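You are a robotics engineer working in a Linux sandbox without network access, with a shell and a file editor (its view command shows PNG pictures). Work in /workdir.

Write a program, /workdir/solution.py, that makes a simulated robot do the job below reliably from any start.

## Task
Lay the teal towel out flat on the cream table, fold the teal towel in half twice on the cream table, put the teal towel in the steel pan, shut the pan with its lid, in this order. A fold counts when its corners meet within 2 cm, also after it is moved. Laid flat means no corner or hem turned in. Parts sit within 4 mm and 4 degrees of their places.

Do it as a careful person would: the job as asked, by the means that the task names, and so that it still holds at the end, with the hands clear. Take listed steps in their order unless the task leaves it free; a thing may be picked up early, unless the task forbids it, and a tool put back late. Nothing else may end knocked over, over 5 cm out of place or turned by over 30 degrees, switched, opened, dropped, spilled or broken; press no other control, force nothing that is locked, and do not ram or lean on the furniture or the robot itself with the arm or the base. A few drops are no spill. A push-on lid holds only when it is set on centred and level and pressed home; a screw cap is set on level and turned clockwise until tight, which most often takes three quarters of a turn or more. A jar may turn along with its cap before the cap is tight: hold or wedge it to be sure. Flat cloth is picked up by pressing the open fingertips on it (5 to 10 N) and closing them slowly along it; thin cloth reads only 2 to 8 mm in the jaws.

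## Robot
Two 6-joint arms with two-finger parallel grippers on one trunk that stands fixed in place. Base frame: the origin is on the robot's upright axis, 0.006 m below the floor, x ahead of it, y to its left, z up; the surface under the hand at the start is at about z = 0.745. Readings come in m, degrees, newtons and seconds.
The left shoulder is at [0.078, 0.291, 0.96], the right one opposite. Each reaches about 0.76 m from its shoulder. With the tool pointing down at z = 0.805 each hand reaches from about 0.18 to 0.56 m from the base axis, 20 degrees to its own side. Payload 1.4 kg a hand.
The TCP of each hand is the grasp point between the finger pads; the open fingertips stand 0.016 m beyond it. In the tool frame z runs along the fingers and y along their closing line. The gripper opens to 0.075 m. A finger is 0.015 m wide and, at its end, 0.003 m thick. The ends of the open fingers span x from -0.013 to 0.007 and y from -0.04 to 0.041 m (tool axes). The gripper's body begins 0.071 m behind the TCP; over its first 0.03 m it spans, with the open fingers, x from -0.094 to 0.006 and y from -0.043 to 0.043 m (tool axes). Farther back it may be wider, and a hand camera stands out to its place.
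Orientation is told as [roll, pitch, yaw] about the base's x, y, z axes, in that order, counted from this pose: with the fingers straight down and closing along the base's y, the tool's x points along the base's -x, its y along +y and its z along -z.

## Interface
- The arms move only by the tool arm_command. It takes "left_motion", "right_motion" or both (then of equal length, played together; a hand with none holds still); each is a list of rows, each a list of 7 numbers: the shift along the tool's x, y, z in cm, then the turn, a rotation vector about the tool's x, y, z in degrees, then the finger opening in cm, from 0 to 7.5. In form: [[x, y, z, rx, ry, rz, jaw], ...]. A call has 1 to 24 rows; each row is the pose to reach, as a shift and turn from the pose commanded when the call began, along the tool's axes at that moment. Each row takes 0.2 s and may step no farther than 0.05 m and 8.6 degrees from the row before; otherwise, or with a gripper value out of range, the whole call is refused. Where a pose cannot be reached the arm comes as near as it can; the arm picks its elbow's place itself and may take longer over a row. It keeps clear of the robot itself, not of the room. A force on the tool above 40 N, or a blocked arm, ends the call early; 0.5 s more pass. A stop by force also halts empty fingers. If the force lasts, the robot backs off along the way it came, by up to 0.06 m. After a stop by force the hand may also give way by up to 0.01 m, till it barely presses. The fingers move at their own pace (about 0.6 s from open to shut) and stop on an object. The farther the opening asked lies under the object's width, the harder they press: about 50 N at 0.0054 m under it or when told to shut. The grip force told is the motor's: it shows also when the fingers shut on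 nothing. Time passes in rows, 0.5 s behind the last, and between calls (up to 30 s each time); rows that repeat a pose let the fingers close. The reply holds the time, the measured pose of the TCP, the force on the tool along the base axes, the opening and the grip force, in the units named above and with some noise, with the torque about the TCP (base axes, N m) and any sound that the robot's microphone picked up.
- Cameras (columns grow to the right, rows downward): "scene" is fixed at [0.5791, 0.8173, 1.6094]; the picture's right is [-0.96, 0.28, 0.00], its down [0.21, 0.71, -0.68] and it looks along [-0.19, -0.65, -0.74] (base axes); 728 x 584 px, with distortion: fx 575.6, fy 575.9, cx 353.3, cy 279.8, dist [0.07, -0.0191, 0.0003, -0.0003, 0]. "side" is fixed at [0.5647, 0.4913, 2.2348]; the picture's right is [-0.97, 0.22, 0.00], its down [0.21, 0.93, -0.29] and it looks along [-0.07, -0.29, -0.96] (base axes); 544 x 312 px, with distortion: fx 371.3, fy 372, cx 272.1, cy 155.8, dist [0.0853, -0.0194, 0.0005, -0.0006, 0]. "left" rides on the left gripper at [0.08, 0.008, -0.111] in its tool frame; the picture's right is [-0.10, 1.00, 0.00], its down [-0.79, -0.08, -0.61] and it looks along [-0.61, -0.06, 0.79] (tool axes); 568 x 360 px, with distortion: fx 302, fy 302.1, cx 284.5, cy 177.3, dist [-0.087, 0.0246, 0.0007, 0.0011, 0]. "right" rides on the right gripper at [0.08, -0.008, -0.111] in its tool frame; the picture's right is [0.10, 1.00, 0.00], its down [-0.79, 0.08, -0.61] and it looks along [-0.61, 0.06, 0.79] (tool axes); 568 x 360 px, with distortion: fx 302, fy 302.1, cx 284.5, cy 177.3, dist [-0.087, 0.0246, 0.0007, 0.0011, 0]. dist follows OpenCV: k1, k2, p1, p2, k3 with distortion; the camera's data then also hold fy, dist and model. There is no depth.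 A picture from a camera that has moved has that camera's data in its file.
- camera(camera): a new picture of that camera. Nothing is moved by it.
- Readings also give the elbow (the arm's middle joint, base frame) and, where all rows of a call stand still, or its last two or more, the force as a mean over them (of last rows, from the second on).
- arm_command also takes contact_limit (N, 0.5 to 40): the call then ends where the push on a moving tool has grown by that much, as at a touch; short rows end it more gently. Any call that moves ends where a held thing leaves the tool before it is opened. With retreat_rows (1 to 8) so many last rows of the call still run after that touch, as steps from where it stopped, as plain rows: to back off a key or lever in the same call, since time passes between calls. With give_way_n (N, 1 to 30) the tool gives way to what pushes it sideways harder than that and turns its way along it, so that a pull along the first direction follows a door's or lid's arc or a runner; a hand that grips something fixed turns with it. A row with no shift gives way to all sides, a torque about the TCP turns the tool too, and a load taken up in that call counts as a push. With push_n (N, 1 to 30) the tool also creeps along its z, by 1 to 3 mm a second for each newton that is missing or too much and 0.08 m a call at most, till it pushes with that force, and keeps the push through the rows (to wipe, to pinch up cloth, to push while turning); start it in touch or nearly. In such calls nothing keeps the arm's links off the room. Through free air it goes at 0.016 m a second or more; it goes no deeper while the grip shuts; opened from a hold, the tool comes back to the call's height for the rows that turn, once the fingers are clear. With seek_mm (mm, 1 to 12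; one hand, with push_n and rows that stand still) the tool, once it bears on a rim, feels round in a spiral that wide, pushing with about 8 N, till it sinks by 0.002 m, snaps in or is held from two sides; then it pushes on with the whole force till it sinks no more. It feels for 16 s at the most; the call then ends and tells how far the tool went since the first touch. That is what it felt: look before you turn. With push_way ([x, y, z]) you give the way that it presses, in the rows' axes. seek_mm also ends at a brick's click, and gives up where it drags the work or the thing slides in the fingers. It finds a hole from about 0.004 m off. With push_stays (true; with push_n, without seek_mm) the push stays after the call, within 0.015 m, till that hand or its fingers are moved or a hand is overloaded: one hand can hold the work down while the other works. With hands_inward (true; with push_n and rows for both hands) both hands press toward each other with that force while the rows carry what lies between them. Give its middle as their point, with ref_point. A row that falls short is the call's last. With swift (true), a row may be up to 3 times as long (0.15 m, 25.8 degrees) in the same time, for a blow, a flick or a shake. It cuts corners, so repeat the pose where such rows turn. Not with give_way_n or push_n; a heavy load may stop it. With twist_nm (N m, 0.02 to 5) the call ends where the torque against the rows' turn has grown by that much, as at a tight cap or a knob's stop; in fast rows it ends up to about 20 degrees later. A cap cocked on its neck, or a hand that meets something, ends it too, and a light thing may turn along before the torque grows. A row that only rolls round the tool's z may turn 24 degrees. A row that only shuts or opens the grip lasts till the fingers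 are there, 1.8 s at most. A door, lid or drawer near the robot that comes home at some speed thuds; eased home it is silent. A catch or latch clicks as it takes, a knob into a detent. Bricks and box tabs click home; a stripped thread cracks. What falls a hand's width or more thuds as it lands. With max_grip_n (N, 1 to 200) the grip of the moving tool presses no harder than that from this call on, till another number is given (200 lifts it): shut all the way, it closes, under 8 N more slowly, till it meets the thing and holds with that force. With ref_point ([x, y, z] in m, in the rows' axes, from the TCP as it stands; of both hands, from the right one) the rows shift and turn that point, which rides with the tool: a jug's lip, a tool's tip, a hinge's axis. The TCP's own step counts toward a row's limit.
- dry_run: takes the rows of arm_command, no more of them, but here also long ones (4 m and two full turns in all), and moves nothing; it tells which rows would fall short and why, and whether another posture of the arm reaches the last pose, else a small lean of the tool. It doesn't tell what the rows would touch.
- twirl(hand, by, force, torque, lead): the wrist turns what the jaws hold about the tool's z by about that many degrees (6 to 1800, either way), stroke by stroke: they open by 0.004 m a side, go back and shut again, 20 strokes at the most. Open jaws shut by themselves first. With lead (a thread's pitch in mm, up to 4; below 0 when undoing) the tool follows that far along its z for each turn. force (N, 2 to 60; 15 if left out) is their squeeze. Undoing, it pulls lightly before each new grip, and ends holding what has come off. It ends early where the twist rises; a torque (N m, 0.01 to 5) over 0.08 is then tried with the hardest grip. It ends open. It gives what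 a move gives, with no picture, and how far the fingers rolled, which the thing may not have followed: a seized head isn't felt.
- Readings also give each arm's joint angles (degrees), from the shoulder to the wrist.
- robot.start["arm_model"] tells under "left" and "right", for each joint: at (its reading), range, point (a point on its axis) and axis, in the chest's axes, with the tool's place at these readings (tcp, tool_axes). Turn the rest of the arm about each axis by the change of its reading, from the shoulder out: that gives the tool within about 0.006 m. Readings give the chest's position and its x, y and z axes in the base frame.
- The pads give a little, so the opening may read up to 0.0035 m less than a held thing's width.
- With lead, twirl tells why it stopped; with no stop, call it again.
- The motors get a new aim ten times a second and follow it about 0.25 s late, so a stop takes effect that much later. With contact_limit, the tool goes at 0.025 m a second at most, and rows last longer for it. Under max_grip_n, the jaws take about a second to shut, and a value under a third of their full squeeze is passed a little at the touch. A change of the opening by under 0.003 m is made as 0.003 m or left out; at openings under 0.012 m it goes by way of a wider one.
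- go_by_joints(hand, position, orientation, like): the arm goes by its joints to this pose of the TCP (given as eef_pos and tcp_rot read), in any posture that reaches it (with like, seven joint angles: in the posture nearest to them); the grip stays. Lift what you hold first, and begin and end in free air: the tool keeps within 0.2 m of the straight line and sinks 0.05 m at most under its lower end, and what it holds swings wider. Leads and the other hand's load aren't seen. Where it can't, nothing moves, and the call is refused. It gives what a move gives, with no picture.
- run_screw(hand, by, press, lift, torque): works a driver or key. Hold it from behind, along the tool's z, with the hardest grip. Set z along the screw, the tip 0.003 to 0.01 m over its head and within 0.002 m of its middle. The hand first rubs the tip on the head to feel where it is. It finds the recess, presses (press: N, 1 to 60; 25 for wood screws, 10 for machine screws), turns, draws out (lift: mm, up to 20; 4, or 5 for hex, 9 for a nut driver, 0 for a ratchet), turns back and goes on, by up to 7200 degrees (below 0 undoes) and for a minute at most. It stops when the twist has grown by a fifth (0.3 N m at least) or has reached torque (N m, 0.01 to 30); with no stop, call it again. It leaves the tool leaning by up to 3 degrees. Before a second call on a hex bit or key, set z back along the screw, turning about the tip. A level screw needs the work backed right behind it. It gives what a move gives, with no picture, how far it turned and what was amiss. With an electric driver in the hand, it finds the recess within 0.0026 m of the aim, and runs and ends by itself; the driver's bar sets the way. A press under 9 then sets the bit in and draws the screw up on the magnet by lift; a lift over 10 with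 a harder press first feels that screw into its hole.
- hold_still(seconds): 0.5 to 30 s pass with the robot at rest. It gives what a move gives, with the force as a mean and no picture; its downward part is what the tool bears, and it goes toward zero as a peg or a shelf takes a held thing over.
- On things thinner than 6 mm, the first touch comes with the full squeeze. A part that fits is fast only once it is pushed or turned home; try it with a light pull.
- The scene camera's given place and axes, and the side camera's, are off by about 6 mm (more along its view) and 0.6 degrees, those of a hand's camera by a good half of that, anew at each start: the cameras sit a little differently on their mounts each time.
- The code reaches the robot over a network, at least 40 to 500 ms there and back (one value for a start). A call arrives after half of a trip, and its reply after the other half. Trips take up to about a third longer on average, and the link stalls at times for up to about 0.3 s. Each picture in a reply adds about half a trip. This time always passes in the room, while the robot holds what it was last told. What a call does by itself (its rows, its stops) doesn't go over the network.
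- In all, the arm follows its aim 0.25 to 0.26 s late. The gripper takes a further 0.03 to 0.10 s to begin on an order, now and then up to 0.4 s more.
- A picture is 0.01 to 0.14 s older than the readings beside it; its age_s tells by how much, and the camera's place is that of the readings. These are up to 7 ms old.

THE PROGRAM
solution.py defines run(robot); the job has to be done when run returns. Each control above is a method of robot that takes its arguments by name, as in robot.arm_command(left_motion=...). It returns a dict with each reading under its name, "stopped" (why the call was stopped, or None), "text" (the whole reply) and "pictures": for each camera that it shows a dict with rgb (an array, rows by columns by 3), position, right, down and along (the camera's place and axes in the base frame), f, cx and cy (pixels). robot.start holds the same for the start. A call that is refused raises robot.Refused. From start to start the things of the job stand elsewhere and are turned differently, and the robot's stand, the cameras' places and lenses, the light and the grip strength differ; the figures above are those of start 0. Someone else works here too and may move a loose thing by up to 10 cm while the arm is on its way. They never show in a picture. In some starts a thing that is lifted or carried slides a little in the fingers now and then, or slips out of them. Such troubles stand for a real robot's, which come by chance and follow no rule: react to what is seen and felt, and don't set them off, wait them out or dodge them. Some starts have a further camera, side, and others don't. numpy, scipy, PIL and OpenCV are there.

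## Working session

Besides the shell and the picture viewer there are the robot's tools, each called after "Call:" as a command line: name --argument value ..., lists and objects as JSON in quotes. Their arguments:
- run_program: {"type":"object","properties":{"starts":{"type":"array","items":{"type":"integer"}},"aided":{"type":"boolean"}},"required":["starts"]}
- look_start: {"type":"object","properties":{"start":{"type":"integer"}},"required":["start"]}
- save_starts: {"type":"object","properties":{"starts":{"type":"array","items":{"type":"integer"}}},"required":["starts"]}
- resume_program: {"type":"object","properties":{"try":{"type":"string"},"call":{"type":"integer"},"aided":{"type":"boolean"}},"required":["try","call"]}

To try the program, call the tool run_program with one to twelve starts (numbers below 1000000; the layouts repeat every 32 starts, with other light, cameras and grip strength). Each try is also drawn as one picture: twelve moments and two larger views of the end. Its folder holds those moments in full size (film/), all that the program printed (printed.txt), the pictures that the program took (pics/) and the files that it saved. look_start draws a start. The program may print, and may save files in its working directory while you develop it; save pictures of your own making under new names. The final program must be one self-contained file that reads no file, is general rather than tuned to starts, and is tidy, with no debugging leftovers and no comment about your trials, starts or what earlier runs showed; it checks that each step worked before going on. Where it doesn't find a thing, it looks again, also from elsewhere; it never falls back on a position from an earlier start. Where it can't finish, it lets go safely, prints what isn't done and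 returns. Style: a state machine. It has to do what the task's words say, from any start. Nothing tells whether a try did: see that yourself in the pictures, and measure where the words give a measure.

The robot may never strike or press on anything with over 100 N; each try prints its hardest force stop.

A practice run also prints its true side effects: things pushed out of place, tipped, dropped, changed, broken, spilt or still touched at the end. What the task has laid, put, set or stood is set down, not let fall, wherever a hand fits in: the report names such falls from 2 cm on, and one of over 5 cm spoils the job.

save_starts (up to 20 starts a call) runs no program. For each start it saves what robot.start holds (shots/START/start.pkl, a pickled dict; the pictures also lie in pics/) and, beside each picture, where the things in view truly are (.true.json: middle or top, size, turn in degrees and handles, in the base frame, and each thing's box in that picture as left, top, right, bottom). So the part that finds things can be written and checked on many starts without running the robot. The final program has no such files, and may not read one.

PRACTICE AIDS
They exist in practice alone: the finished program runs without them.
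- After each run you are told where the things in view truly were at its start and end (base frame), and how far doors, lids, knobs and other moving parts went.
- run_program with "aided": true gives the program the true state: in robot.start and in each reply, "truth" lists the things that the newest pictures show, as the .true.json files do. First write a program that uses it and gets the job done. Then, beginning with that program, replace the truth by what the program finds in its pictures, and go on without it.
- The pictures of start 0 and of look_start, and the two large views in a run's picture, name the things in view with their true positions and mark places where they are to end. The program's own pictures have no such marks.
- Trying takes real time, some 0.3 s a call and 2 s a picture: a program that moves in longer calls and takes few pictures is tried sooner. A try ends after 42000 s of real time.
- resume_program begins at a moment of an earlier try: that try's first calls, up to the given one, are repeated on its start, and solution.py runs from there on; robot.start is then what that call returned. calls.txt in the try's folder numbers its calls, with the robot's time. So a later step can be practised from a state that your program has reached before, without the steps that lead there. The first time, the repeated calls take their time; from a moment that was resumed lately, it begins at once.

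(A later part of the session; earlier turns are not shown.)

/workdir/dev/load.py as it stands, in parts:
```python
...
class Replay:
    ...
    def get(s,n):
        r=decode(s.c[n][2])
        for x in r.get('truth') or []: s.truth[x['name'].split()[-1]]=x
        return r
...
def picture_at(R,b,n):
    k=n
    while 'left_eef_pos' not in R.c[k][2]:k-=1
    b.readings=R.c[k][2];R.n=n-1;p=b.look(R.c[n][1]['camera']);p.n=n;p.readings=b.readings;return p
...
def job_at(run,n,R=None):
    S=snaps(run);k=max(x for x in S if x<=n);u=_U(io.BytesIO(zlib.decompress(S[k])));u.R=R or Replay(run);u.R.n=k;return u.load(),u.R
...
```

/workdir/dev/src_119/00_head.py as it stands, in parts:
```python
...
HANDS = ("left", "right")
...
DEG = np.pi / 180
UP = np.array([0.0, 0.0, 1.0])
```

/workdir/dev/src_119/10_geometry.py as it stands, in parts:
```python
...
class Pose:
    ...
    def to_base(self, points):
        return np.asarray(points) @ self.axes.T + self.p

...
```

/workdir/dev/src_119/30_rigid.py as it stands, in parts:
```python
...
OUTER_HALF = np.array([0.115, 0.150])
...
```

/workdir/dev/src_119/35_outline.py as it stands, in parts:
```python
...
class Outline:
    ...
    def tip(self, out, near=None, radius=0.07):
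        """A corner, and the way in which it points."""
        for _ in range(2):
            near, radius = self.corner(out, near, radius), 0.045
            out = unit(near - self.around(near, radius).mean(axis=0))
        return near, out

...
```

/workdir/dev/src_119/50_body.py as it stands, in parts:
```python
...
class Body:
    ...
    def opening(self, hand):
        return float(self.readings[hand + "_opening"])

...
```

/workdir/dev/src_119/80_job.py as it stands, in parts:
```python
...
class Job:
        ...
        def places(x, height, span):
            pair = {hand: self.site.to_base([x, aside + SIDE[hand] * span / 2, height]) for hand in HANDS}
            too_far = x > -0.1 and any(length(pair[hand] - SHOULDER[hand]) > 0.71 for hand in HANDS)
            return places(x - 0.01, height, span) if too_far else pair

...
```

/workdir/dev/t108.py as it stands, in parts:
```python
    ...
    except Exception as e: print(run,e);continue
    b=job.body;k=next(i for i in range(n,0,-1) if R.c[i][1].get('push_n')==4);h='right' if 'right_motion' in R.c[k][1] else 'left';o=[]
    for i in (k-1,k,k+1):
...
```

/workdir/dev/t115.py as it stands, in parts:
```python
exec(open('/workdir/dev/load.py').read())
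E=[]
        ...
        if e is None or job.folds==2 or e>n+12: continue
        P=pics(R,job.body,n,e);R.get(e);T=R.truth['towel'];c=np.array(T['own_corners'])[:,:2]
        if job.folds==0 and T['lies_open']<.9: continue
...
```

View /workdir/dev/t.png

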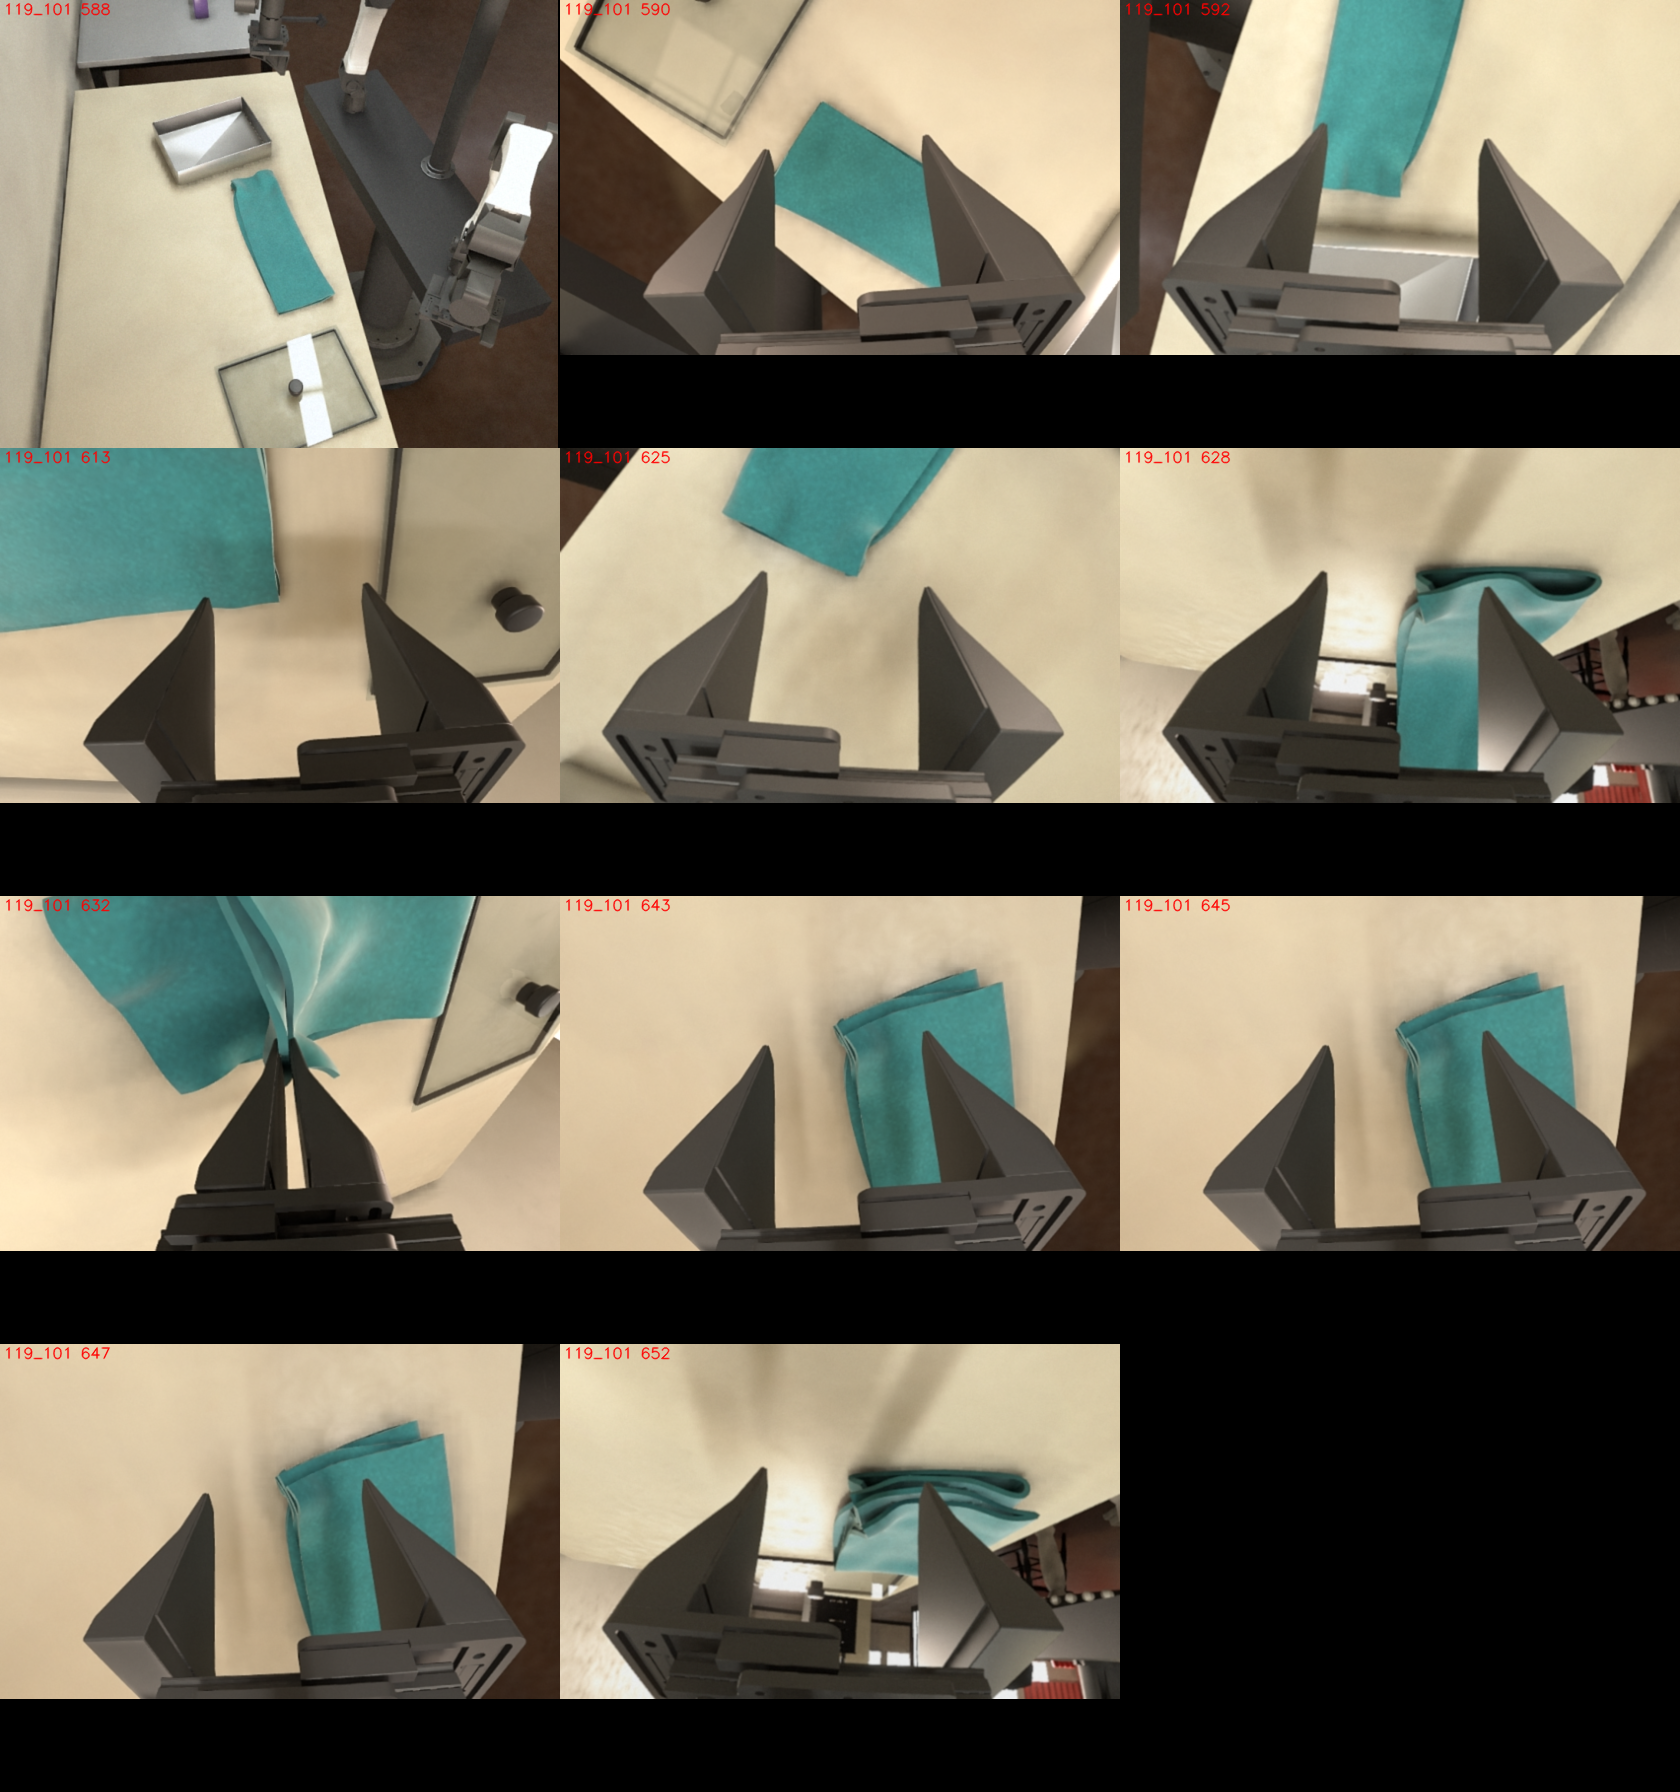

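```bash
cd /workdir; cat > dev/t117.py <<'E'
exec(open('/workdir/dev/load.py').read())
mm=lambda v:np.round(np.asarray(v,float)*1000).astype(int).tolist()
for a in sys.argv[1:]:
    run,rg=a.replace('_','_start').split(':');lo,hi=map(int,rg.split('-'));job,R=job_at(run,lo);b=job.body;z=job.scene.table_z
    P=job.scene.places['pan'];print('site',mm(job.site.p),'pan',mm(P.p),P.yaw/DEG,'corners',mm(P.to_base(np.c_[np.array([[1,1],[1,-1],[-1,-1],[-1,1]])*OUTER_HALF,np.zeros(4)])[:,:2]))
    for n in range(lo,hi+1):
        r=R.get(n)
        if 'left_eef_pos' not in r or R.c[n][0]=='camera': continue
        b.readings=r;T=R.truth['towel']
        print(n,R.c[n][0][:3],len(R.c[n][1].get('right_motion') or []),[mm(b.tip(h)-UP*z) for h in HANDS],[round(b.opening(h)*1e3,1) for h in HANDS],r['stopped'],mm(np.array(T['own_corners'])-UP*z))
E
python3 dev/t117.py 119_101:575-588 119_101:303-314; cat src/70_cloth.py
```

```text
site [480, 20, 738] pan [470, -391, 738] 95.76243842462706 corners [[309, -292], [608, -261], [631, -490], [332, -520]]
575 arm 1 [[514, 233, 21], [480, -176, 4]] [4.3, 44.9] None [[642, 238, 3], [618, -208, 2], [341, -176, 3], [391, 257, 3]]
576 arm 4 [[514, 233, 21], [480, -176, -1]] [4.3, 44.9] None [[642, 238, 3], [618, -208, 2], [341, -176, 3], [391, 257, 3]]
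577 arm 8 [[515, 233, 20], [482, -176, 1]] [4.3, 22.2] stopped in row 4 (right hand): the held thing left the tool; the commanded pose is now the measured one [[642, 238, 3], [608, -205, 2], [359, -177, 3], [392, 257, 3]]
578 arm 3 [[515, 232, 20], [488, -176, -4]] [4.3, 3.9] None [[641, 236, 3], [591, -205, 2], [382, -184, 3], [391, 251, 3]]
579 arm 3 [[515, 232, 20], [488, -175, 5]] [4.3, 3.9] None [[641, 236, 3], [591, -205, 2], [382, -184, 3], [391, 251, 3]]
580 arm 1 [[515, 232, 20], [489, -174, 22]] [4.3, 3.9] None [[641, 236, 3], [589, -205, 2], [382, -184, 3], [391, 251, 3]]
581 arm 12 [[545, 200, 188], [551, -202, 193]] [4.3, 3.9] None [[559, 209, 58], [533, -225, 85], [510, -221, 77], [552, 207, 60]]
582 arm 1 [[546, 204, 191], [552, -205, 197]] [4.3, 3.9] None [[558, 210, 60], [536, -226, 88], [521, -222, 83], [552, 207, 63]]
583 arm 1 [[546, 206, 190], [552, -206, 195]] [4.3, 3.9] None [[557, 210, 59], [534, -224, 87], [526, -222, 81], [551, 207, 61]]
584 arm 24 [[519, 205, 119], [519, -206, 122]] [4.3, 3.5] None [[565, 213, 10], [525, -224, 26], [507, -220, 14], [560, 211, 3]]
585 arm 20 [[352, 203, 23], [349, -204, 23]] [3.9, 3.5] None [[474, 215, 8], [462, -212, 30], [453, -218, 25], [472, 217, 3]]
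586 arm 11 [[367, 213, 139], [364, -216, 139]] [40.2, 39.8] None [[474, 214, 8], [465, -218, 24], [457, -223, 17], [472, 216, 3]]
587 arm 18 [[214, 457, 266], [271, -357, 266]] [74.5, 74.9] None [[474, 214, 8], [465, -218, 24], [457, -223, 17], [472, 216, 3]]
site [480, 20, 738] pan [470, -391, 738] 95.81103190629095 corners [[309, -292], [607, -261], [631, -490], [332, -521]]
303 arm 8 [[488, 225, 18], [504, -182, -4]] [4.3, 4.3] None [[613, 248, 3], [631, -199, 2], [378, -193, 4], [362, 240, 3]]
304 arm 3 [[488, 225, 18], [503, -182, 3]] [4.3, 4.3] None [[613, 248, 3], [631, -199, 2], [378, -193, 4], [363, 240, 3]]
305 arm 1 [[488, 225, 18], [504, -181, 21]] [4.3, 4.3] None [[613, 248, 3], [631, -199, 2], [379, -193, 4], [362, 240, 3]]
306 arm 12 [[546, 200, 190], [551, -201, 194]] [4.3, 4.3] None [[543, 218, 63], [538, -225, 62], [513, -214, 65], [522, 216, 65]]
307 arm 1 [[549, 206, 196], [551, -207, 195]] [4.3, 4.3] None [[576, 215, 70], [549, -223, 62], [524, -214, 66], [540, 215, 67]]
308 arm 1 [[548, 208, 194], [552, -208, 195]] [4.3, 4.3] None [[564, 217, 66], [548, -222, 62], [542, -214, 66], [533, 215, 65]]
309 arm 1 [[549, 210, 195], [552, -210, 195]] [4.3, 4.3] None [[558, 216, 66], [553, -222, 61], [548, -213, 67], [526, 214, 67]]
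310 arm 24 [[521, 209, 121], [518, -209, 121]] [4.3, 3.9] None [[565, 220, 15], [548, -226, 12], [549, -217, 7], [538, 215, 2]]
311 arm 20 [[353, 208, 23], [350, -208, 23]] [4.3, 3.9] None [[478, 219, 8], [469, -227, 16], [461, -218, 15], [479, 215, 2]]
312 arm 11 [[369, 216, 138], [365, -216, 139]] [40.2, 40.2] None [[478, 219, 8], [471, -225, 14], [464, -216, 13], [479, 215, 2]]
313 arm 18 [[215, 456, 264], [269, -357, 264]] [74.9, 74.5] None [[478, 219, 8], [471, -225, 14], [464, -216, 13], [479, 215, 2]]


# ---------------------------------------------------------------- handling cloth

def finger_pose(point, axes, out, jaw):
    """The pose that has the tip of the finger on the side out at the point."""
    return tip_pose(point, axes).shifted(-axes[:, 1] * np.sign(axes[:2, 1] @ out) * (jaw / 2 + 0.003))


@dataclass
class EndGrip:
    """A grip across an end (1 the left one, -1 the right one) of the doubled towel, near its open corner."""
    hand: str
    end: int
    lean: float

    TILT, FROM_CORNER = 28, 0.048
    HELD_FROM_CORNER = 0.043
    # How far beyond the edge the outer finger is, and the opening. It is narrow, so that no hump gets between the fingers.
    BITE = np.vstack([np.linspace((0.01, 0.038), (-0.014, 0.035), 6), np.linspace((-0.016, 0.028), (-0.027, 0.0), 5)])

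    def axes(self, out_angle, tilt):
        """For an end that points that way; tilt (degrees) points the fingers into the towel."""
        return tool_axes(out_angle - self.end * np.pi / 2, self.lean, -self.end * tilt * DEG)

    def letting_go(self, corner, out, opening):
        """Where the fingertips have to open for the held corners to come down on that one, at the other end.

        The wider the fingers stand, the more cloth is between them.
        """
        return corner + self.end * leftward(out) * self.HELD_FROM_CORNER + out * (9 * (min(opening, 0.005) - 0.0037) - 0.03 * self.lean)

    def closing(self, edge, out, z):
        """The poses and openings through which the outer finger sweeps the table."""
        return [(finger_pose(at_height(edge + out * beyond, z), self.axes(bearing(out), self.TILT), out, jaw), jaw)
                for beyond, jaw in self.BITE]


class Hands:
    """Pinching, carrying and letting go of cloth."""

    PINCH_JAW, HOVER, SQUEEZE = 0.045, 0.09, 40
    FIRM, THICK = 0.0022, 0.0068  # openings: of a sure pinch, of a wad

    def __init__(self, body, scene):
        self.body, self.scene = body, scene
        self.corner_yaw = dict.fromkeys(HANDS, np.pi)  # each hand's yaw, from the way in which its corner points

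    def fits(self, hand, pose, jaw):
        """Whether the hand can press on the table there; a nearly straight arm would skid."""
        return (all(self.body.reaches(hand, pose.shifted(UP * rise)) for rise in (-0.015, 0.04))
                and posture_for(hand, pose)[2] > 50 * DEG and self.scene.gap_to_things(pose, jaw) > 0.006)

    def grip_pose(self, hand, spot, yaw, strictness=1):
        """A pose with both fingertips on the spot, as near to that yaw, or else to its opposite, as can be."""
        point = at_height(spot, self.scene.floor(spot))
        options = itertools.product((0, 180), range(-90, 91, 15), range(-32, 41, 4))
        for flip, swerve, lean in sorted(options, key=lambda o: 0.1 * o[0] + strictness * abs(o[1]) + 2.5 * abs(o[2])):
            pose = tip_pose(point, tool_axes(yaw + (flip + swerve) * DEG, lean * DEG))
            if self.fits(hand, pose, self.PINCH_JAW) and all(
                    self.body.has_room(hand, pose.shifted(-back * pose.axes[:, 2])) for back in (0, self.HOVER)):
                return pose
        raise StepFailed("a part of the towel is out of reach")

    def gets_at(self, hand, spot):
        point, yaw = at_height(spot, self.scene.floor(spot)), bearing(spot - SHOULDER[hand][:2])
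        return any(self.fits(hand, tip_pose(point, tool_axes(yaw, lean * DEG)), self.PINCH_JAW) for lean in range(-32, 41, 8))

    def hover(self, hand, grip, height=CLOTH, walls=True):
        """Bring the open hand over a grip, and see the towel from there, with or without what shows on the pan's walls."""
        spot = grip.to_base(TIP)
        self.body.go_to(hand, grip.shifted(-self.HOVER * grip.axes[:, 2]), JAW_OPEN)
        picture = self.body.look(hand)
        return Outline([picture if walls else self.scene.without_walls(picture)], spot[2] + height - CLOTH / 2, spot, 0.3)

    def press(self, hand, steps, force=8, squeeze=SQUEEZE):
        """Press the open fingertips on the table, shut them through these steps of (pose, opening), and rise a little.

        False if they stuck on the way, and were shut where they stood.
        """
        body, (grip, jaw) = self.body, steps[0]
        push = {"push_way": (-grip.axes[2]).tolist(), "max_grip_n": squeeze}
        body.go_to(hand, grip.shifted(UP * 0.04), jaw)
        body.sink(hand, grip, jaw, (0.025, 0.016, 0.008, 0.0))
        body.play({hand: [(None, jaw)] * 4}, push_n=force, **push)
        offset = body.aimed_pose(hand).p - grip.p
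        push["push_n"] = force + 6  # more, so that they don't ride up
        swept = body.play({hand: [(pose.shifted(offset), opening) for pose, opening in steps[1:]]}, **push)
        for _ in range(0 if swept else 2):
            if body.play({hand: [(None, body.opening(hand) / 2), (None, 0.0), (None, 0.0)]}, **push):
                break
        self.ease_off(hand, steps[-1][0].p[2] + 0.025)
        return swept

    def pinch(self, hand, grip):
        self.press(hand, [(grip, jaw) for jaw in np.linspace(self.PINCH_JAW, 0, 9)])
        return self.body.opening(hand) > self.FIRM

    def ease_off(self, hand, z, jaw=0.0):
        """Rise from a press, which has moved the aim down by an unknown way."""
        body = self.body
        goal = Pose(at_height(body.pose(hand).p, z), body.aimed_pose(hand).axes)
        body.aim[hand] = Pose(at_height(body.aim[hand].p, body.read_pose(hand).p[2] - 0.015), body.aim[hand].axes)
        for _ in range(3):
            body.move({hand: [(goal, jaw)]}, 0.4)
            if body.pose(hand).p[2] > z - 0.008:
                break

    def carrying_pose(self, hand, point, yaw, tip_over):
        """As near to that yaw as the wrist turns, and higher than the point if a thing is in the way."""
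        radial = bearing(point - SHOULDER[hand])
        axes = turn(tip_over) @ tool_axes(radial + np.clip(wrap(yaw - radial), -100 * DEG, 100 * DEG))
        for rise in np.arange(0, 0.1, 0.01):
            pose = self.body.reaching_pose(hand, point + UP * rise, axes)
            if self.scene.gap_to_things(pose, 0.05) > 0.008:
                break
        return pose

    def carry(self, ways, speed=0.7, yaws=None, tipping=None):
        """Take the fingertips through points, turning each hand to its yaw by the end.

        The hands are upright, unless tipping gives a rotation vector for each point.
        """
        body, paths = self.body, {}
        for hand, way in ways.items():
            points = refined(np.vstack([body.aimed_pose(hand).to_base(TIP), way]))
            tips = np.zeros_like(points) if tipping is None else refined(np.vstack([np.zeros(3), tipping]))
            radial = bearing(points[[0, -1]] - SHOULDER[hand])
            ends = np.array([body.yaw(hand), body.yaw(hand) if yaws is None else yaws[hand]])
            turning = np.linspace(*(radial + wrap(ends - radial)), len(points) + 1)[1:]
            paths[hand] = [self.carrying_pose(hand, *step) for step in zip(points, turning, tips)]
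        self.guide(paths, speed)

    def end_poses(self, grip, steps):
        """The poses for steps of (place, height, way in which the gripped end points, tilt in degrees)."""
        rows = refined(np.array([np.r_[xy, self.scene.table_z + height, angle, tilt] for xy, height, angle, tilt in steps]))
        return [self.body.reaching_pose(grip.hand, row[:3], grip.axes(*row[3:])) for row in rows]

    def carry_end(self, grip, steps, speed):
        self.guide({grip.hand: self.end_poses(grip, steps)}, speed)

    def guide(self, paths, speed):
        """Go through poses without losing what is held. Where an arm falls short of one, go on to the next."""
        body = self.body
        held = [hand for hand in HANDS if body.holds(hand)]
        while all(paths.values()):
            done = body.move({hand: [(pose, None) for pose in path] for hand, path in paths.items()}, speed)
            if not all(map(body.holds, held)):
                raise StepFailed("something slipped out of the fingers")
            if done:
                return
            if body.readings["stopped"]:
                raise StepFailed("an arm was held up")
            passed = max(np.argmin([length(pose.p - body.pose(hand).p) for pose in path]) for hand, path in paths.items())
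            paths = {hand: path[passed + 1:] for hand, path in paths.items()}

    def tighten(self, most):
        """Part the hands until the towel between them holds them back; gives the span that keeps it just taut."""
        body = self.body
        while True:
            aimed = body.aimed_pose("left").to_base(TIP) - body.aimed_pose("right").to_base(TIP)
            span = length(body.tip("left") - body.tip("right"))
            if length(aimed) > min(most, span + 0.02):
                return span + 0.008
            parted = body.play({hand: [(body.aimed_pose(hand).shifted(SIDE[hand] * 0.007 * unit(aimed)), None)] for hand in HANDS})
            if not parted or not all(map(body.holds, HANDS)):
                raise StepFailed("the towel slipped")

    def let_go(self, aways, jaw=0.05):
        """Open these hands and take each away by its shift."""
        body = self.body
        body.move({hand: [(None, jaw / 2), (None, jaw), (body.aimed_pose(hand).shifted(away / 3), jaw)]
                   for hand, away in aways.items()}, 0.4)
        self.carry({hand: [body.tip(hand) + away * 2 / 3] for hand, away in aways.items()})

    def put_down(self, strokes, first_jaw=0.0, last_jaw=PINCH_JAW):
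        """Lower the fingertips onto the cloth, open them there while each hand makes its stroke, and rise."""
        body, paths = self.body, {}
        for hand, stroke in strokes.items():
            pose = body.aimed_pose(hand)
            sunk = self.scene.floor(body.tip(hand)) - 0.003 - pose.to_base(TIP)[2]
            paths[hand] = [(pose, None)]
            for share in np.linspace(0, 1, 7):
                step, jaw = pose.shifted(at_height(share * stroke, sunk)), np.interp(share, (0, 0.7), (first_jaw, last_jaw))
                paths[hand].append((step if self.scene.gap_to_things(step, jaw) > 0.003 else paths[hand][-1][0], jaw))
        body.play(paths, 0.4)
        body.move({hand: [(path[-1][0].shifted(UP * rise), None) for rise in (0.02, 0.1)] for hand, path in paths.items()}, 0.6)

    def pinch_spot(self, hand, spot):
        grip = self.grip_pose(hand, spot, bearing(spot - SHOULDER[hand][:2]))
        self.hover(hand, grip)
        if not self.pinch(hand, grip):
            raise StepFailed("the fingers didn't get hold of the towel")

    def pinch_tip(self, hand, tip, out):
        """Pinch a corner that sticks out, looking again from just above it; gives the corner as last seen."""
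        for inset, twist in ((0.04, 0), (0.047, 0), (0.04, 45), (0.045, 90)):
            for _ in range(3):
                seen = tip
                tip, out = self.hover(hand, self.grip_pose(hand, tip - out * inset, bearing(-out))).tip(out, tip)
                if length(tip - seen) < 0.02:
                    break
            if self.pinch(hand, self.grip_pose(hand, tip - out * inset, bearing(-out) + twist * DEG)):
                self.corner_yaw[hand] = self.body.yaw(hand) - bearing(out)
                return tip, out
        raise StepFailed("the fingers didn't get hold of a corner")

    def pinch_lone_tip(self, hand, tip, out):
        """As pinch_tip; if other layers come with the corner, draw it out from under them and pinch it anew."""
        tip, out = self.pinch_tip(hand, tip, out)
        if self.body.opening(hand) > self.THICK:
            self.put_down({hand: 0.03 * out}, 0.03)
            tip, out = self.hover(hand, self.grip_pose(hand, tip - 0.02 * out, bearing(-out))).tip(out, tip)
            self.smooth({hand: tip - 0.014 * out}, {hand: 0.05 * out})
            self.pinch_tip(hand, tip + 0.03 * out, out)

    def pinch_middle(self, hand, near, far):
        """Pinch the hem halfway between two corners."""
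        along = unit(far - near)
        out = SIDE[hand] * leftward(along)
        for inset in (0.017, 0.022):
            outline = self.hover(hand, self.grip_pose(hand, (near + far) / 2 - inset * out, bearing(-out), 6))
            near, far = outline.corner(out - along, near), outline.corner(out + along, far)
            spot = outline.edge(out, (near + far) / 2 + 0.0028 * along) - inset * out
            if self.pinch(hand, self.grip_pose(hand, spot, bearing(-out), 6)):
                return
        raise StepFailed("the fingers didn't get hold of a hem")

    def smooth(self, spots, strokes):
        """Set the fingertips on these spots of the towel and draw them along."""
        for hand, spot in spots.items():
            grip = self.grip_pose(hand, spot, bearing(spot - SHOULDER[hand][:2]))
            self.body.go_to(hand, grip.shifted(UP * 0.04), 0.01)
        self.put_down(strokes, 0.01, 0.01)

    def can_take(self, grip, edge, out):
        return all(self.fits(grip.hand, pose, jaw + 0.01) for pose, jaw in grip.closing(edge, out, self.scene.table_z)[::8])

    def can_lay(self, grip, place, height, angle, tilt):
        return self.fits(grip.hand, tip_pose(at_height(place, self.scene.table_z + height), grip.axes(angle, tilt)), 0.04)

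    def take_end(self, grip, corner, out):
        """Close the fingers across an end, one under both layers and one on top."""
        hand, inward = grip.hand, grip.end * leftward(out)
        spot = at_height(corner + inward * grip.FROM_CORNER, self.scene.table_z)
        for tries_left in (2, 1, 0):
            outline = self.hover(hand, tip_pose(spot, grip.axes(bearing(out), 0)), 1.4 * CLOTH)
            edge = outline.edge(out, outline.corner(out - inward, corner) + inward * grip.FROM_CORNER)
            swept = self.press(hand, grip.closing(edge, out, spot[2]), 2 + tries_left)
            dbg("took 2", self.body.opening(hand), swept)
            if (swept or not tries_left) and 0.0036 < self.body.opening(hand) < self.THICK:
                return
            self.let_go({hand: at_height(0.045 * out, 0.06)})
        raise StepFailed("the fingers didn't get hold of both layers")

    def release(self, hand, way, steps, jaw):
        """Open the fingers, and take them through steps of (distance that way, rise)."""
        pose = self.body.aimed_pose(hand)
        self.body.move({hand: [(pose.shifted(at_height(ahead * way, rise)), jaw) for ahead, rise in steps]}, 0.25)
        self.carry({hand: [self.body.tip(hand) + UP * 0.05]})
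```

```bash
cd /workdir; cat src/50_body.py src/32_table.py; grep -n -B3 "FAILED" runs/119_start85/log.txt | cut -c1-220 | head -50; grep site runs/119_start85/log.txt | head -3
```

```text
# ---------------------------------------------------------------- moving the arms

class StepFailed(Exception):
    """A step didn't work; the state machine looks again and retries."""


# The joints after the swing, for an arm that is drawn in and looks ahead.
WATCHING = np.array([-35, 115, 62, 0, 0]) * DEG


def tool_axes(yaw, lean=0.0, tilt=0.0):
    """Fingers down and closing across the heading yaw; lean points them ahead, tilt to the left."""
    return turn(UP * yaw) @ turn([tilt, 0.0, 0.0]) @ turn([0.0, -lean, 0.0]) @ TOOL_DOWN


def rest_posture(hand, swing):
    """The arm drawn in, its hand high, swung outward by that angle."""
    return np.array([SIDE[hand] * swing, -8 * DEG, 102 * DEG, 80 * DEG, 0.0, 0.0])


def tip_pose(point, axes):
    """The pose that has the middle of the fingertips at the point."""
    return Pose(np.asarray(point, float) - axes @ TIP, axes)


def deck_gap(pose):
    """How far an open hand is from the deck that carries the arms."""
    balls = np.vstack([HAND_BALLS, OPEN_FINGER_BALLS])
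    return box_gap(pose.to_base(balls[:, :3]), balls[:, 3], DECK)


def arms_gap(postures):
    return ball_gap(*(arm_balls(hand, postures[hand]) for hand in HANDS))


class Body:
    """The robot's controls, in true poses: the calibration is applied both ways."""

    ROW_SHIFT, ROW_TURN, ROWS_A_CALL = 0.047, 8.2 * DEG, 24
    LAG_SHIFT, LAG_TURN = 0.004, 0.6 * DEG
    EMPTY = 0.0012

    def __init__(self, robot):
        self.robot = robot
        self.readings = robot.start
        self.aim = {hand: self.read_pose(hand) for hand in HANDS}
        self.jaw = {hand: min(self.opening(hand), JAW_OPEN) for hand in HANDS}
        self.rest_joints = {hand: list(robot.start[hand + "_joint angles"]) for hand in HANDS}
        self.lenses = {name: Picture(name, robot.start["pictures"][name]) for name in HANDS + ("scene",)}
        self.calibration = Calibration({hand: self.aim[hand].inverse() @ self.lenses[hand].told for hand in HANDS})

    def read_pose(self, hand):
        spin = Rotation.from_euler("xyz", self.readings[hand + "_tcp_rot"], degrees=True).as_matrix()
        return Pose(np.array(self.readings[hand + "_eef_pos"], float), spin @ TOOL_DOWN)

    def opening(self, hand):
        return float(self.readings[hand + "_opening"])

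    def holds(self, hand):
        return self.jaw[hand] < self.EMPTY < self.opening(hand)

    def pose(self, hand):
        return self.calibration.true_pose(hand, posture_for(hand, self.read_pose(hand)))

    def tip(self, hand):
        return self.pose(hand).to_base(TIP)

    def yaw(self, hand):
        """The yaw that the hand would have if it were stood upright."""
        axes = self.aimed_pose(hand).axes
        lean = np.cross(axes[:, 2], -UP)
        return bearing(-turn(unit(lean) * np.arccos(np.clip(-axes[2, 2], -1, 1))) @ axes[:, 0])

    def posture(self, hand):
        return posture_for(hand, self.pose(hand))

    def aimed_pose(self, hand):
        return self.calibration.true_pose(hand, posture_for(hand, self.aim[hand]))

    def aimed_posture(self, hand):
        return posture_for(hand, self.aimed_pose(hand))

    def reaches(self, hand, pose, margin=3 * DEG):
        """Within the joints' ranges and clear of the robot's trunk and of the arm's own links."""
        posture = self.calibration.read_posture(hand, pose)
        if slack(posture) < margin:
            return False
        balls = arm_balls(hand, posture + self.calibration.joint_errors[hand])
        own, upper = balls[:len(HAND_BALLS)], balls[len(HAND_BALLS):len(HAND_BALLS) + 6]
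        return min(deck_gap(pose), box_gap(balls[:, :3], balls[:, 3], MAST), ball_gap(own, upper)) > 0.012

    def has_room(self, hand, pose):
        """Clear of the other arm, unless that one is free to make way."""
        other = OTHER[hand]
        return not self.holds(other) or arms_gap({hand: posture_for(hand, pose), other: self.aimed_posture(other)}) > 0.02

    def reaching_pose(self, hand, point, axes):
        """The fingertips at the point, the hand tipped away from its shoulder no more than it needs to get there."""
        hinge = unit(np.cross(point - SHOULDER[hand], UP))
        for angle in sorted(np.arange(-39, 106, 3) * DEG, key=abs):
            pose = tip_pose(point, turn(angle * hinge) @ axes)
            if self.reaches(hand, pose):
                return pose
        raise StepFailed("a place is out of reach")

    def as_read(self, hand, pose):
        """What to ask of the robot for a true pose."""
        posture = self.calibration.read_posture(hand, pose)
        if slack(np.r_[posture[:5], 0.0]) < 0:
            with suppress(StepFailed):
                posture = self.calibration.read_posture(hand, self.reaching_pose(hand, pose.to_base(TIP), pose.axes))
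        return forward(hand, np.clip(posture, POSTURE_LOW, POSTURE_HIGH))[0]

    def look(self, name):
        picture = Picture(name, self.robot.camera(camera=name)["pictures"][name])
        if name in HANDS:
            picture.posture = posture_for(name, picture.told @ self.calibration.mounts[name].inverse())
        picture.camera = self.calibration.camera(picture)
        for hand in HANDS:
            if hand != name:
                picture.hide_balls(arm_balls(hand, self.posture(hand)))
            picture.hide_fingers(self.pose(hand), self.opening(hand))
        for box in (DECK, MAST):
            picture.hide_hull(box_corners(box, 12))
        return picture

    def move(self, paths, speed=1.0, **options):
        """As play, for paths that end in free air, where the readings show what the aim truly is."""
        done = self.play(paths, speed, **options)
        for hand in paths:
            read, aim = self.read_pose(hand), self.aim[hand]
            shift, twist = aim.p - read.p, turn_vector(read.axes.T @ aim.axes)
            self.aim[hand] = Pose(read.p + unit(shift) * min(length(shift), self.LAG_SHIFT),
                                  read.axes @ turn(unit(twist) * min(length(twist), self.LAG_TURN)))
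        return done

    def play(self, paths, speed=1.0, **options):
        """Go through lists of (pose, jaw) for each hand; None keeps either. False if stopped on the way."""
        rows = {hand: [(self.aim[hand], self.jaw[hand])] for hand in paths}
        for leg in zip(*paths.values()):
            ends, count = {}, 1
            for hand, (pose, jaw) in zip(paths, leg):
                start, start_jaw = rows[hand][-1]
                end = start if pose is None else self.as_read(hand, pose)
                ends[hand] = (start, end, start_jaw, start_jaw if jaw is None else jaw)
                count = max(count, int(np.ceil(length(end.p - start.p) / (self.ROW_SHIFT * speed))),
                            int(np.ceil(length(turn_vector(start.axes.T @ end.axes)) / (self.ROW_TURN * speed ** 0.5))))
            for hand, (start, end, start_jaw, end_jaw) in ends.items():
                rows[hand] += [(start.towards(end, share), start_jaw + share * (end_jaw - start_jaw))
                               for share in np.arange(1, count + 1) / count]
        total = len(next(iter(rows.values())))
        return all(self.send({hand: rows[hand][first:first + self.ROWS_A_CALL] for hand in rows}, options)
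                   for first in range(1, total, self.ROWS_A_CALL))

    def send(self, rows, options):
        motions = {}
        for hand in rows:
            back = self.aim[hand].inverse()
            motions[hand + "_motion"] = [
                np.r_[100 * (back @ pose).p, turn_vector((back @ pose).axes) / DEG, np.clip(100 * jaw, 0, 7.5)].tolist()
                for pose, jaw in rows[hand]]
        try:
            self.readings = self.robot.arm_command(**motions, **options)
        except self.robot.Refused as refusal:
            raise StepFailed(f"a move was refused: {refusal}") from refusal
        stopped = self.readings["stopped"] or "out of reach" in self.readings["text"]
        for hand in rows:
            if stopped:
                self.take_up_aim(hand, [(self.aim[hand], self.jaw[hand])] + rows[hand])
            else:
                self.aim[hand], self.jaw[hand] = rows[hand][-1]
        return not stopped

    def take_up_aim(self, hand, rows):
        """After a stop the aim lies on the rows' line, as far along as the tool got."""
        read = self.read_pose(hand)
        passed = [(a.towards(b, share), jaw) for (a, _), (b, jaw) in zip(rows, rows[1:]) for share in np.linspace(0, 1, 21)]
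        pose, self.jaw[hand] = min(
            passed, key=lambda row: length(row[0].p - read.p) + 0.05 * np.linalg.norm(row[0].axes - read.axes))
        self.aim[hand] = read if "measured" in self.readings["text"] or length(pose.p - read.p) > 0.008 else pose

    def sink(self, hand, pose, jaw, heights):
        """Come down to a pose step by step, each step making up for what the last one missed sideways."""
        offset = np.zeros(3)
        for index, height in enumerate(heights):
            if not self.play({hand: [(pose.shifted(offset + UP * height), jaw)]}, 0.25 if index else 0.7):
                raise StepFailed("a hand was held up on its way down")
            offset = np.clip(offset + 0.8 * at_height(pose.p - self.pose(hand).p, 0.0), -0.012, 0.012)

    def wait(self, seconds):
        self.readings = self.robot.hold_still(seconds=seconds)

    def route(self, goals):
        """Postures on the way to these, joint by joint; None if the robot would be in its own way."""
        now = {hand: self.aimed_posture(hand) for hand in HANDS}
        count = max(1, int(np.ceil(max(np.abs(goals[hand] - now[hand]).max() for hand in goals) / (14 * DEG))))
        steps = [{hand: now[hand] + share * (goals[hand] - now[hand]) for hand in goals}
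                 for share in np.arange(1, count + 1) / count]
        return steps if all(arms_gap({**now, **step}) > min(0.01, arms_gap(now) - 0.002) for step in steps) else None

    def travel(self, goals, jaw=None, speed=1.0):
        """Go through free air to a posture for each hand, and make sure of getting there."""
        steps = self.route(goals)
        if steps is None:
            for hand in itertools.filterfalse(self.holds, HANDS):
                self.follow(self.route({hand: rest_posture(hand, 10 * DEG)}) or [], None, speed)
            steps = self.route(goals)
        if steps is None or not self.follow(steps, jaw, speed):
            raise StepFailed("an arm was held up on its way")
        for _ in range(3):
            astray = [hand for hand in goals if length(self.pose(hand).p - forward(hand, goals[hand])[0].p) > 0.012]
            if not astray:
                return
            self.follow([{hand: goals[hand] for hand in astray}], jaw, speed)
        raise StepFailed("a hand didn't reach its place")

    def go_to(self, hand, pose, jaw=None):
        self.travel({hand: posture_for(hand, self.reaching_pose(hand, pose.to_base(TIP), pose.axes))}, jaw)

    def draw_in(self, hand):
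        """Bring an empty hand to rest, if need be by the robot's own way."""
        posture = rest_posture(hand, 15 * DEG)
        try:
            self.travel({hand: posture}, JAW_OPEN)
        except StepFailed:
            pose = forward(hand, posture)[0]
            with suppress(self.robot.Refused):
                self.readings = self.robot.go_by_joints(
                    hand=hand, position=pose.p.tolist(), like=self.rest_joints[hand],
                    orientation=Rotation.from_matrix(pose.axes @ TOOL_DOWN).as_euler("xyz", degrees=True).tolist())
                self.aim[hand] = self.read_pose(hand)

    def follow(self, steps, jaw, speed):
        paths = {}
        for hand in steps[0] if steps else ():
            floor = min(self.aimed_pose(hand).p[2], forward(hand, steps[-1][hand])[0].p[2])
            poses = [forward(hand, step[hand])[0] for step in steps]
            paths[hand] = [(pose.shifted(UP * max(0.0, floor - pose.p[2])), jaw) for pose in poses]
        return not paths or self.move(paths, speed)


# ---------------------------------------------------------------- finding the table and a place to work

TOWEL_HALF = np.array([0.15, 0.225])


def table_votes(picture, points, places):
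    """For each point: 1 if the picture shows the table's colour there, -1 if another, 0 if it can't tell."""
    covered = cv2.dilate(picture.hidden | picture.towel, disc(4))
    pixels = picture.project(points)
    for name, place in places.items():
        corners = place.to_base(np.vstack([box_corners(box) for box in SOLIDS[name]]))
        if picture.camera.from_base(corners)[:, 2].min() > 0.05:
            cv2.fillConvexPoly(covered, cv2.convexHull(picture.project(corners).astype(np.int32)), 1)
    seen = sample(covered, pixels, 1.0) == 0
    beside = seen & (np.min([outside(place, OUTER_HALF, points) for place in places.values()], axis=0) < 0.06)
    if beside.sum() < 20:
        return np.zeros(seen.shape)
    colour = np.log(sample(picture.smooth, pixels) + 4)
    colour -= np.percentile(colour[beside], 70, axis=0)
    return seen * np.where((colour.mean(axis=-1) > -0.7) & (np.ptp(colour, axis=-1) < 0.12), 1.0, -1.0)


def find_table(pictures, places):
    """The rectangle that covers most of the table's colour; far off, where a wall may look alike, it counts little."""
    z = places["lid"].p[2]
    grid = plan_grid((0.4, 0), 0, 1.0, 0.0125)
    votes = np.clip(sum(table_votes(picture, at_height(grid, z), places) for picture in pictures), -2, 2)
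    votes[(votes < 0) & np.all(np.abs(grid) < DECK[1, :2] + 0.03, axis=-1)] = 0
    middle = (places["lid"].p + places["pan"].p) / 2
    behind = (grid - middle[:2]) @ leftward(unit(places["pan"].p - middle)) > 0.1
    cells, weights = grid[votes != 0], (votes * np.where(behind & (votes > 0), 0.02, 1))[votes != 0]
    cell, best = 0.005, (-np.inf, None)
    for angle in bearing(places["lid"].p - middle) + np.arange(-140, -40) * DEG:
        frame = level_pose(middle, z, angle)
        counts, steps, _ = np.histogram2d(*frame.from_base(at_height(cells, z))[:, :2].T,
                                          np.arange(-1.2, 1.2, cell), weights=weights)
        _, top, _, (column, row) = cv2.minMaxLoc(cv2.blur(counts, (2 * TABLE_HALF[::-1] / cell).round().astype(int).tolist()))
        if top > best[0]:
            best = (top, level_pose(frame.to_base([steps[row], steps[column], 0]), z, angle))
    return best[1]


def choose_site(table, pan):
    """Where to spread the towel (x across it, y along it): in easy reach, clear of the pan, with room for the lid."""
    centres = plan_grid((0.45, 0.05), 0, 0.38, 0.01)[:, 31:49].reshape(-1, 2)
    best = (np.inf, None)
    for yaw in np.arange(-40, 41, 5) * DEG:
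        rim = centres[:, None] + np.vstack([border((0, 0), yaw, TOWEL_HALF), border((0, 0), yaw, TOWEL_HALF / 2)[::4]])
        to_pan, to_edge = outside(pan, OUTER_HALF, rim).min(axis=1), -outside(table, TABLE_HALF, rim).max(axis=1)
        to_lid = TABLE_HALF[1] - 2 * OUTER_HALF[0] - table.from_base(at_height(rim, 0))[..., 1].max(axis=1)
        nearest = rim[..., 0].min(axis=1)
        lacks = [(14, 0.03 - to_pan), (1, 0.06 - to_pan), (14, 0.015 - to_edge), (2, 0.04 - to_edge),
                 (4, 0.03 - to_lid), (0.7, 0.08 - to_lid), (3, 0.265 - nearest), (10, 0.2 - nearest),
                 (0.3, centres[:, 0] - 0.42), (0.3, np.abs(centres[:, 1] - 0.02))]
        for hand in HANDS:
            to_hem = length(centres + SIDE[hand] * TOWEL_HALF[1] * leftward(heading(yaw)) - SHOULDER[hand][:2])
            lacks += [(2, to_hem - 0.43), (6, to_hem - 0.5)]
        cost = sum(weight * np.maximum(lack, 0) for weight, lack in lacks) + 0.2 * abs(yaw)
        if cost.min() < best[0]:
            best = (cost.min(), level_pose(centres[cost.argmin()], table.p[2], yaw))
    return best[1]
47-312 t525 INSPECT 
48-     319 shape [439, -302] yaw 12 area 0.129 size [301, 446] w [286, 289] l [434, 441] ang [105, 98, 104, 108] rag 12 | open 1.0 [[524, -52, 3], [624, -486, 3], [340, -551, 7], [241, -123, 3]]
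49-319 t538 FOLD_ONCE 
50:   FAILED at 348 reaching_pose:979 < carrying_pose:1479 < carry:1496 < fold_once:2413
--
84-538 t899 INSPECT 
85-     544 shape [464, -302] yaw 12 area 0.132 size [300, 453] w [291, 291] l [438, 442] ang [99, 106, 105, 109] rag 6 | open 1.0 [[369, -549, 6], [269, -116, 3], [559, -53, 5], [656, -487, 4]]
86-544 t911 FOLD_ONCE 
87:   FAILED at 573 reaching_pose:979 < carrying_pose:1479 < carry:1496 < fold_once:2413
--
109-720 t1185 INSPECT 
110-     727 shape [443, -301] yaw 13 area 0.131 size [299, 449] w [285, 293] l [438, 435] ang [105, 106, 107, 109] rag 7 | open 1.0 [[526, -53, 3], [634, -478, 3], [347, -550, 7], [245, -119, 3]]
111-727 t1198 FOLD_ONCE 
112:   FAILED at 756 reaching_pose:979 < carrying_pose:1479 < carry:1496 < fold_once:2413
     43 site [450, -300] 15 lid gap 22
     45 site [450, -300] 15 lid gap 18
     371 site [450, -300] 15 lid gap 42
```

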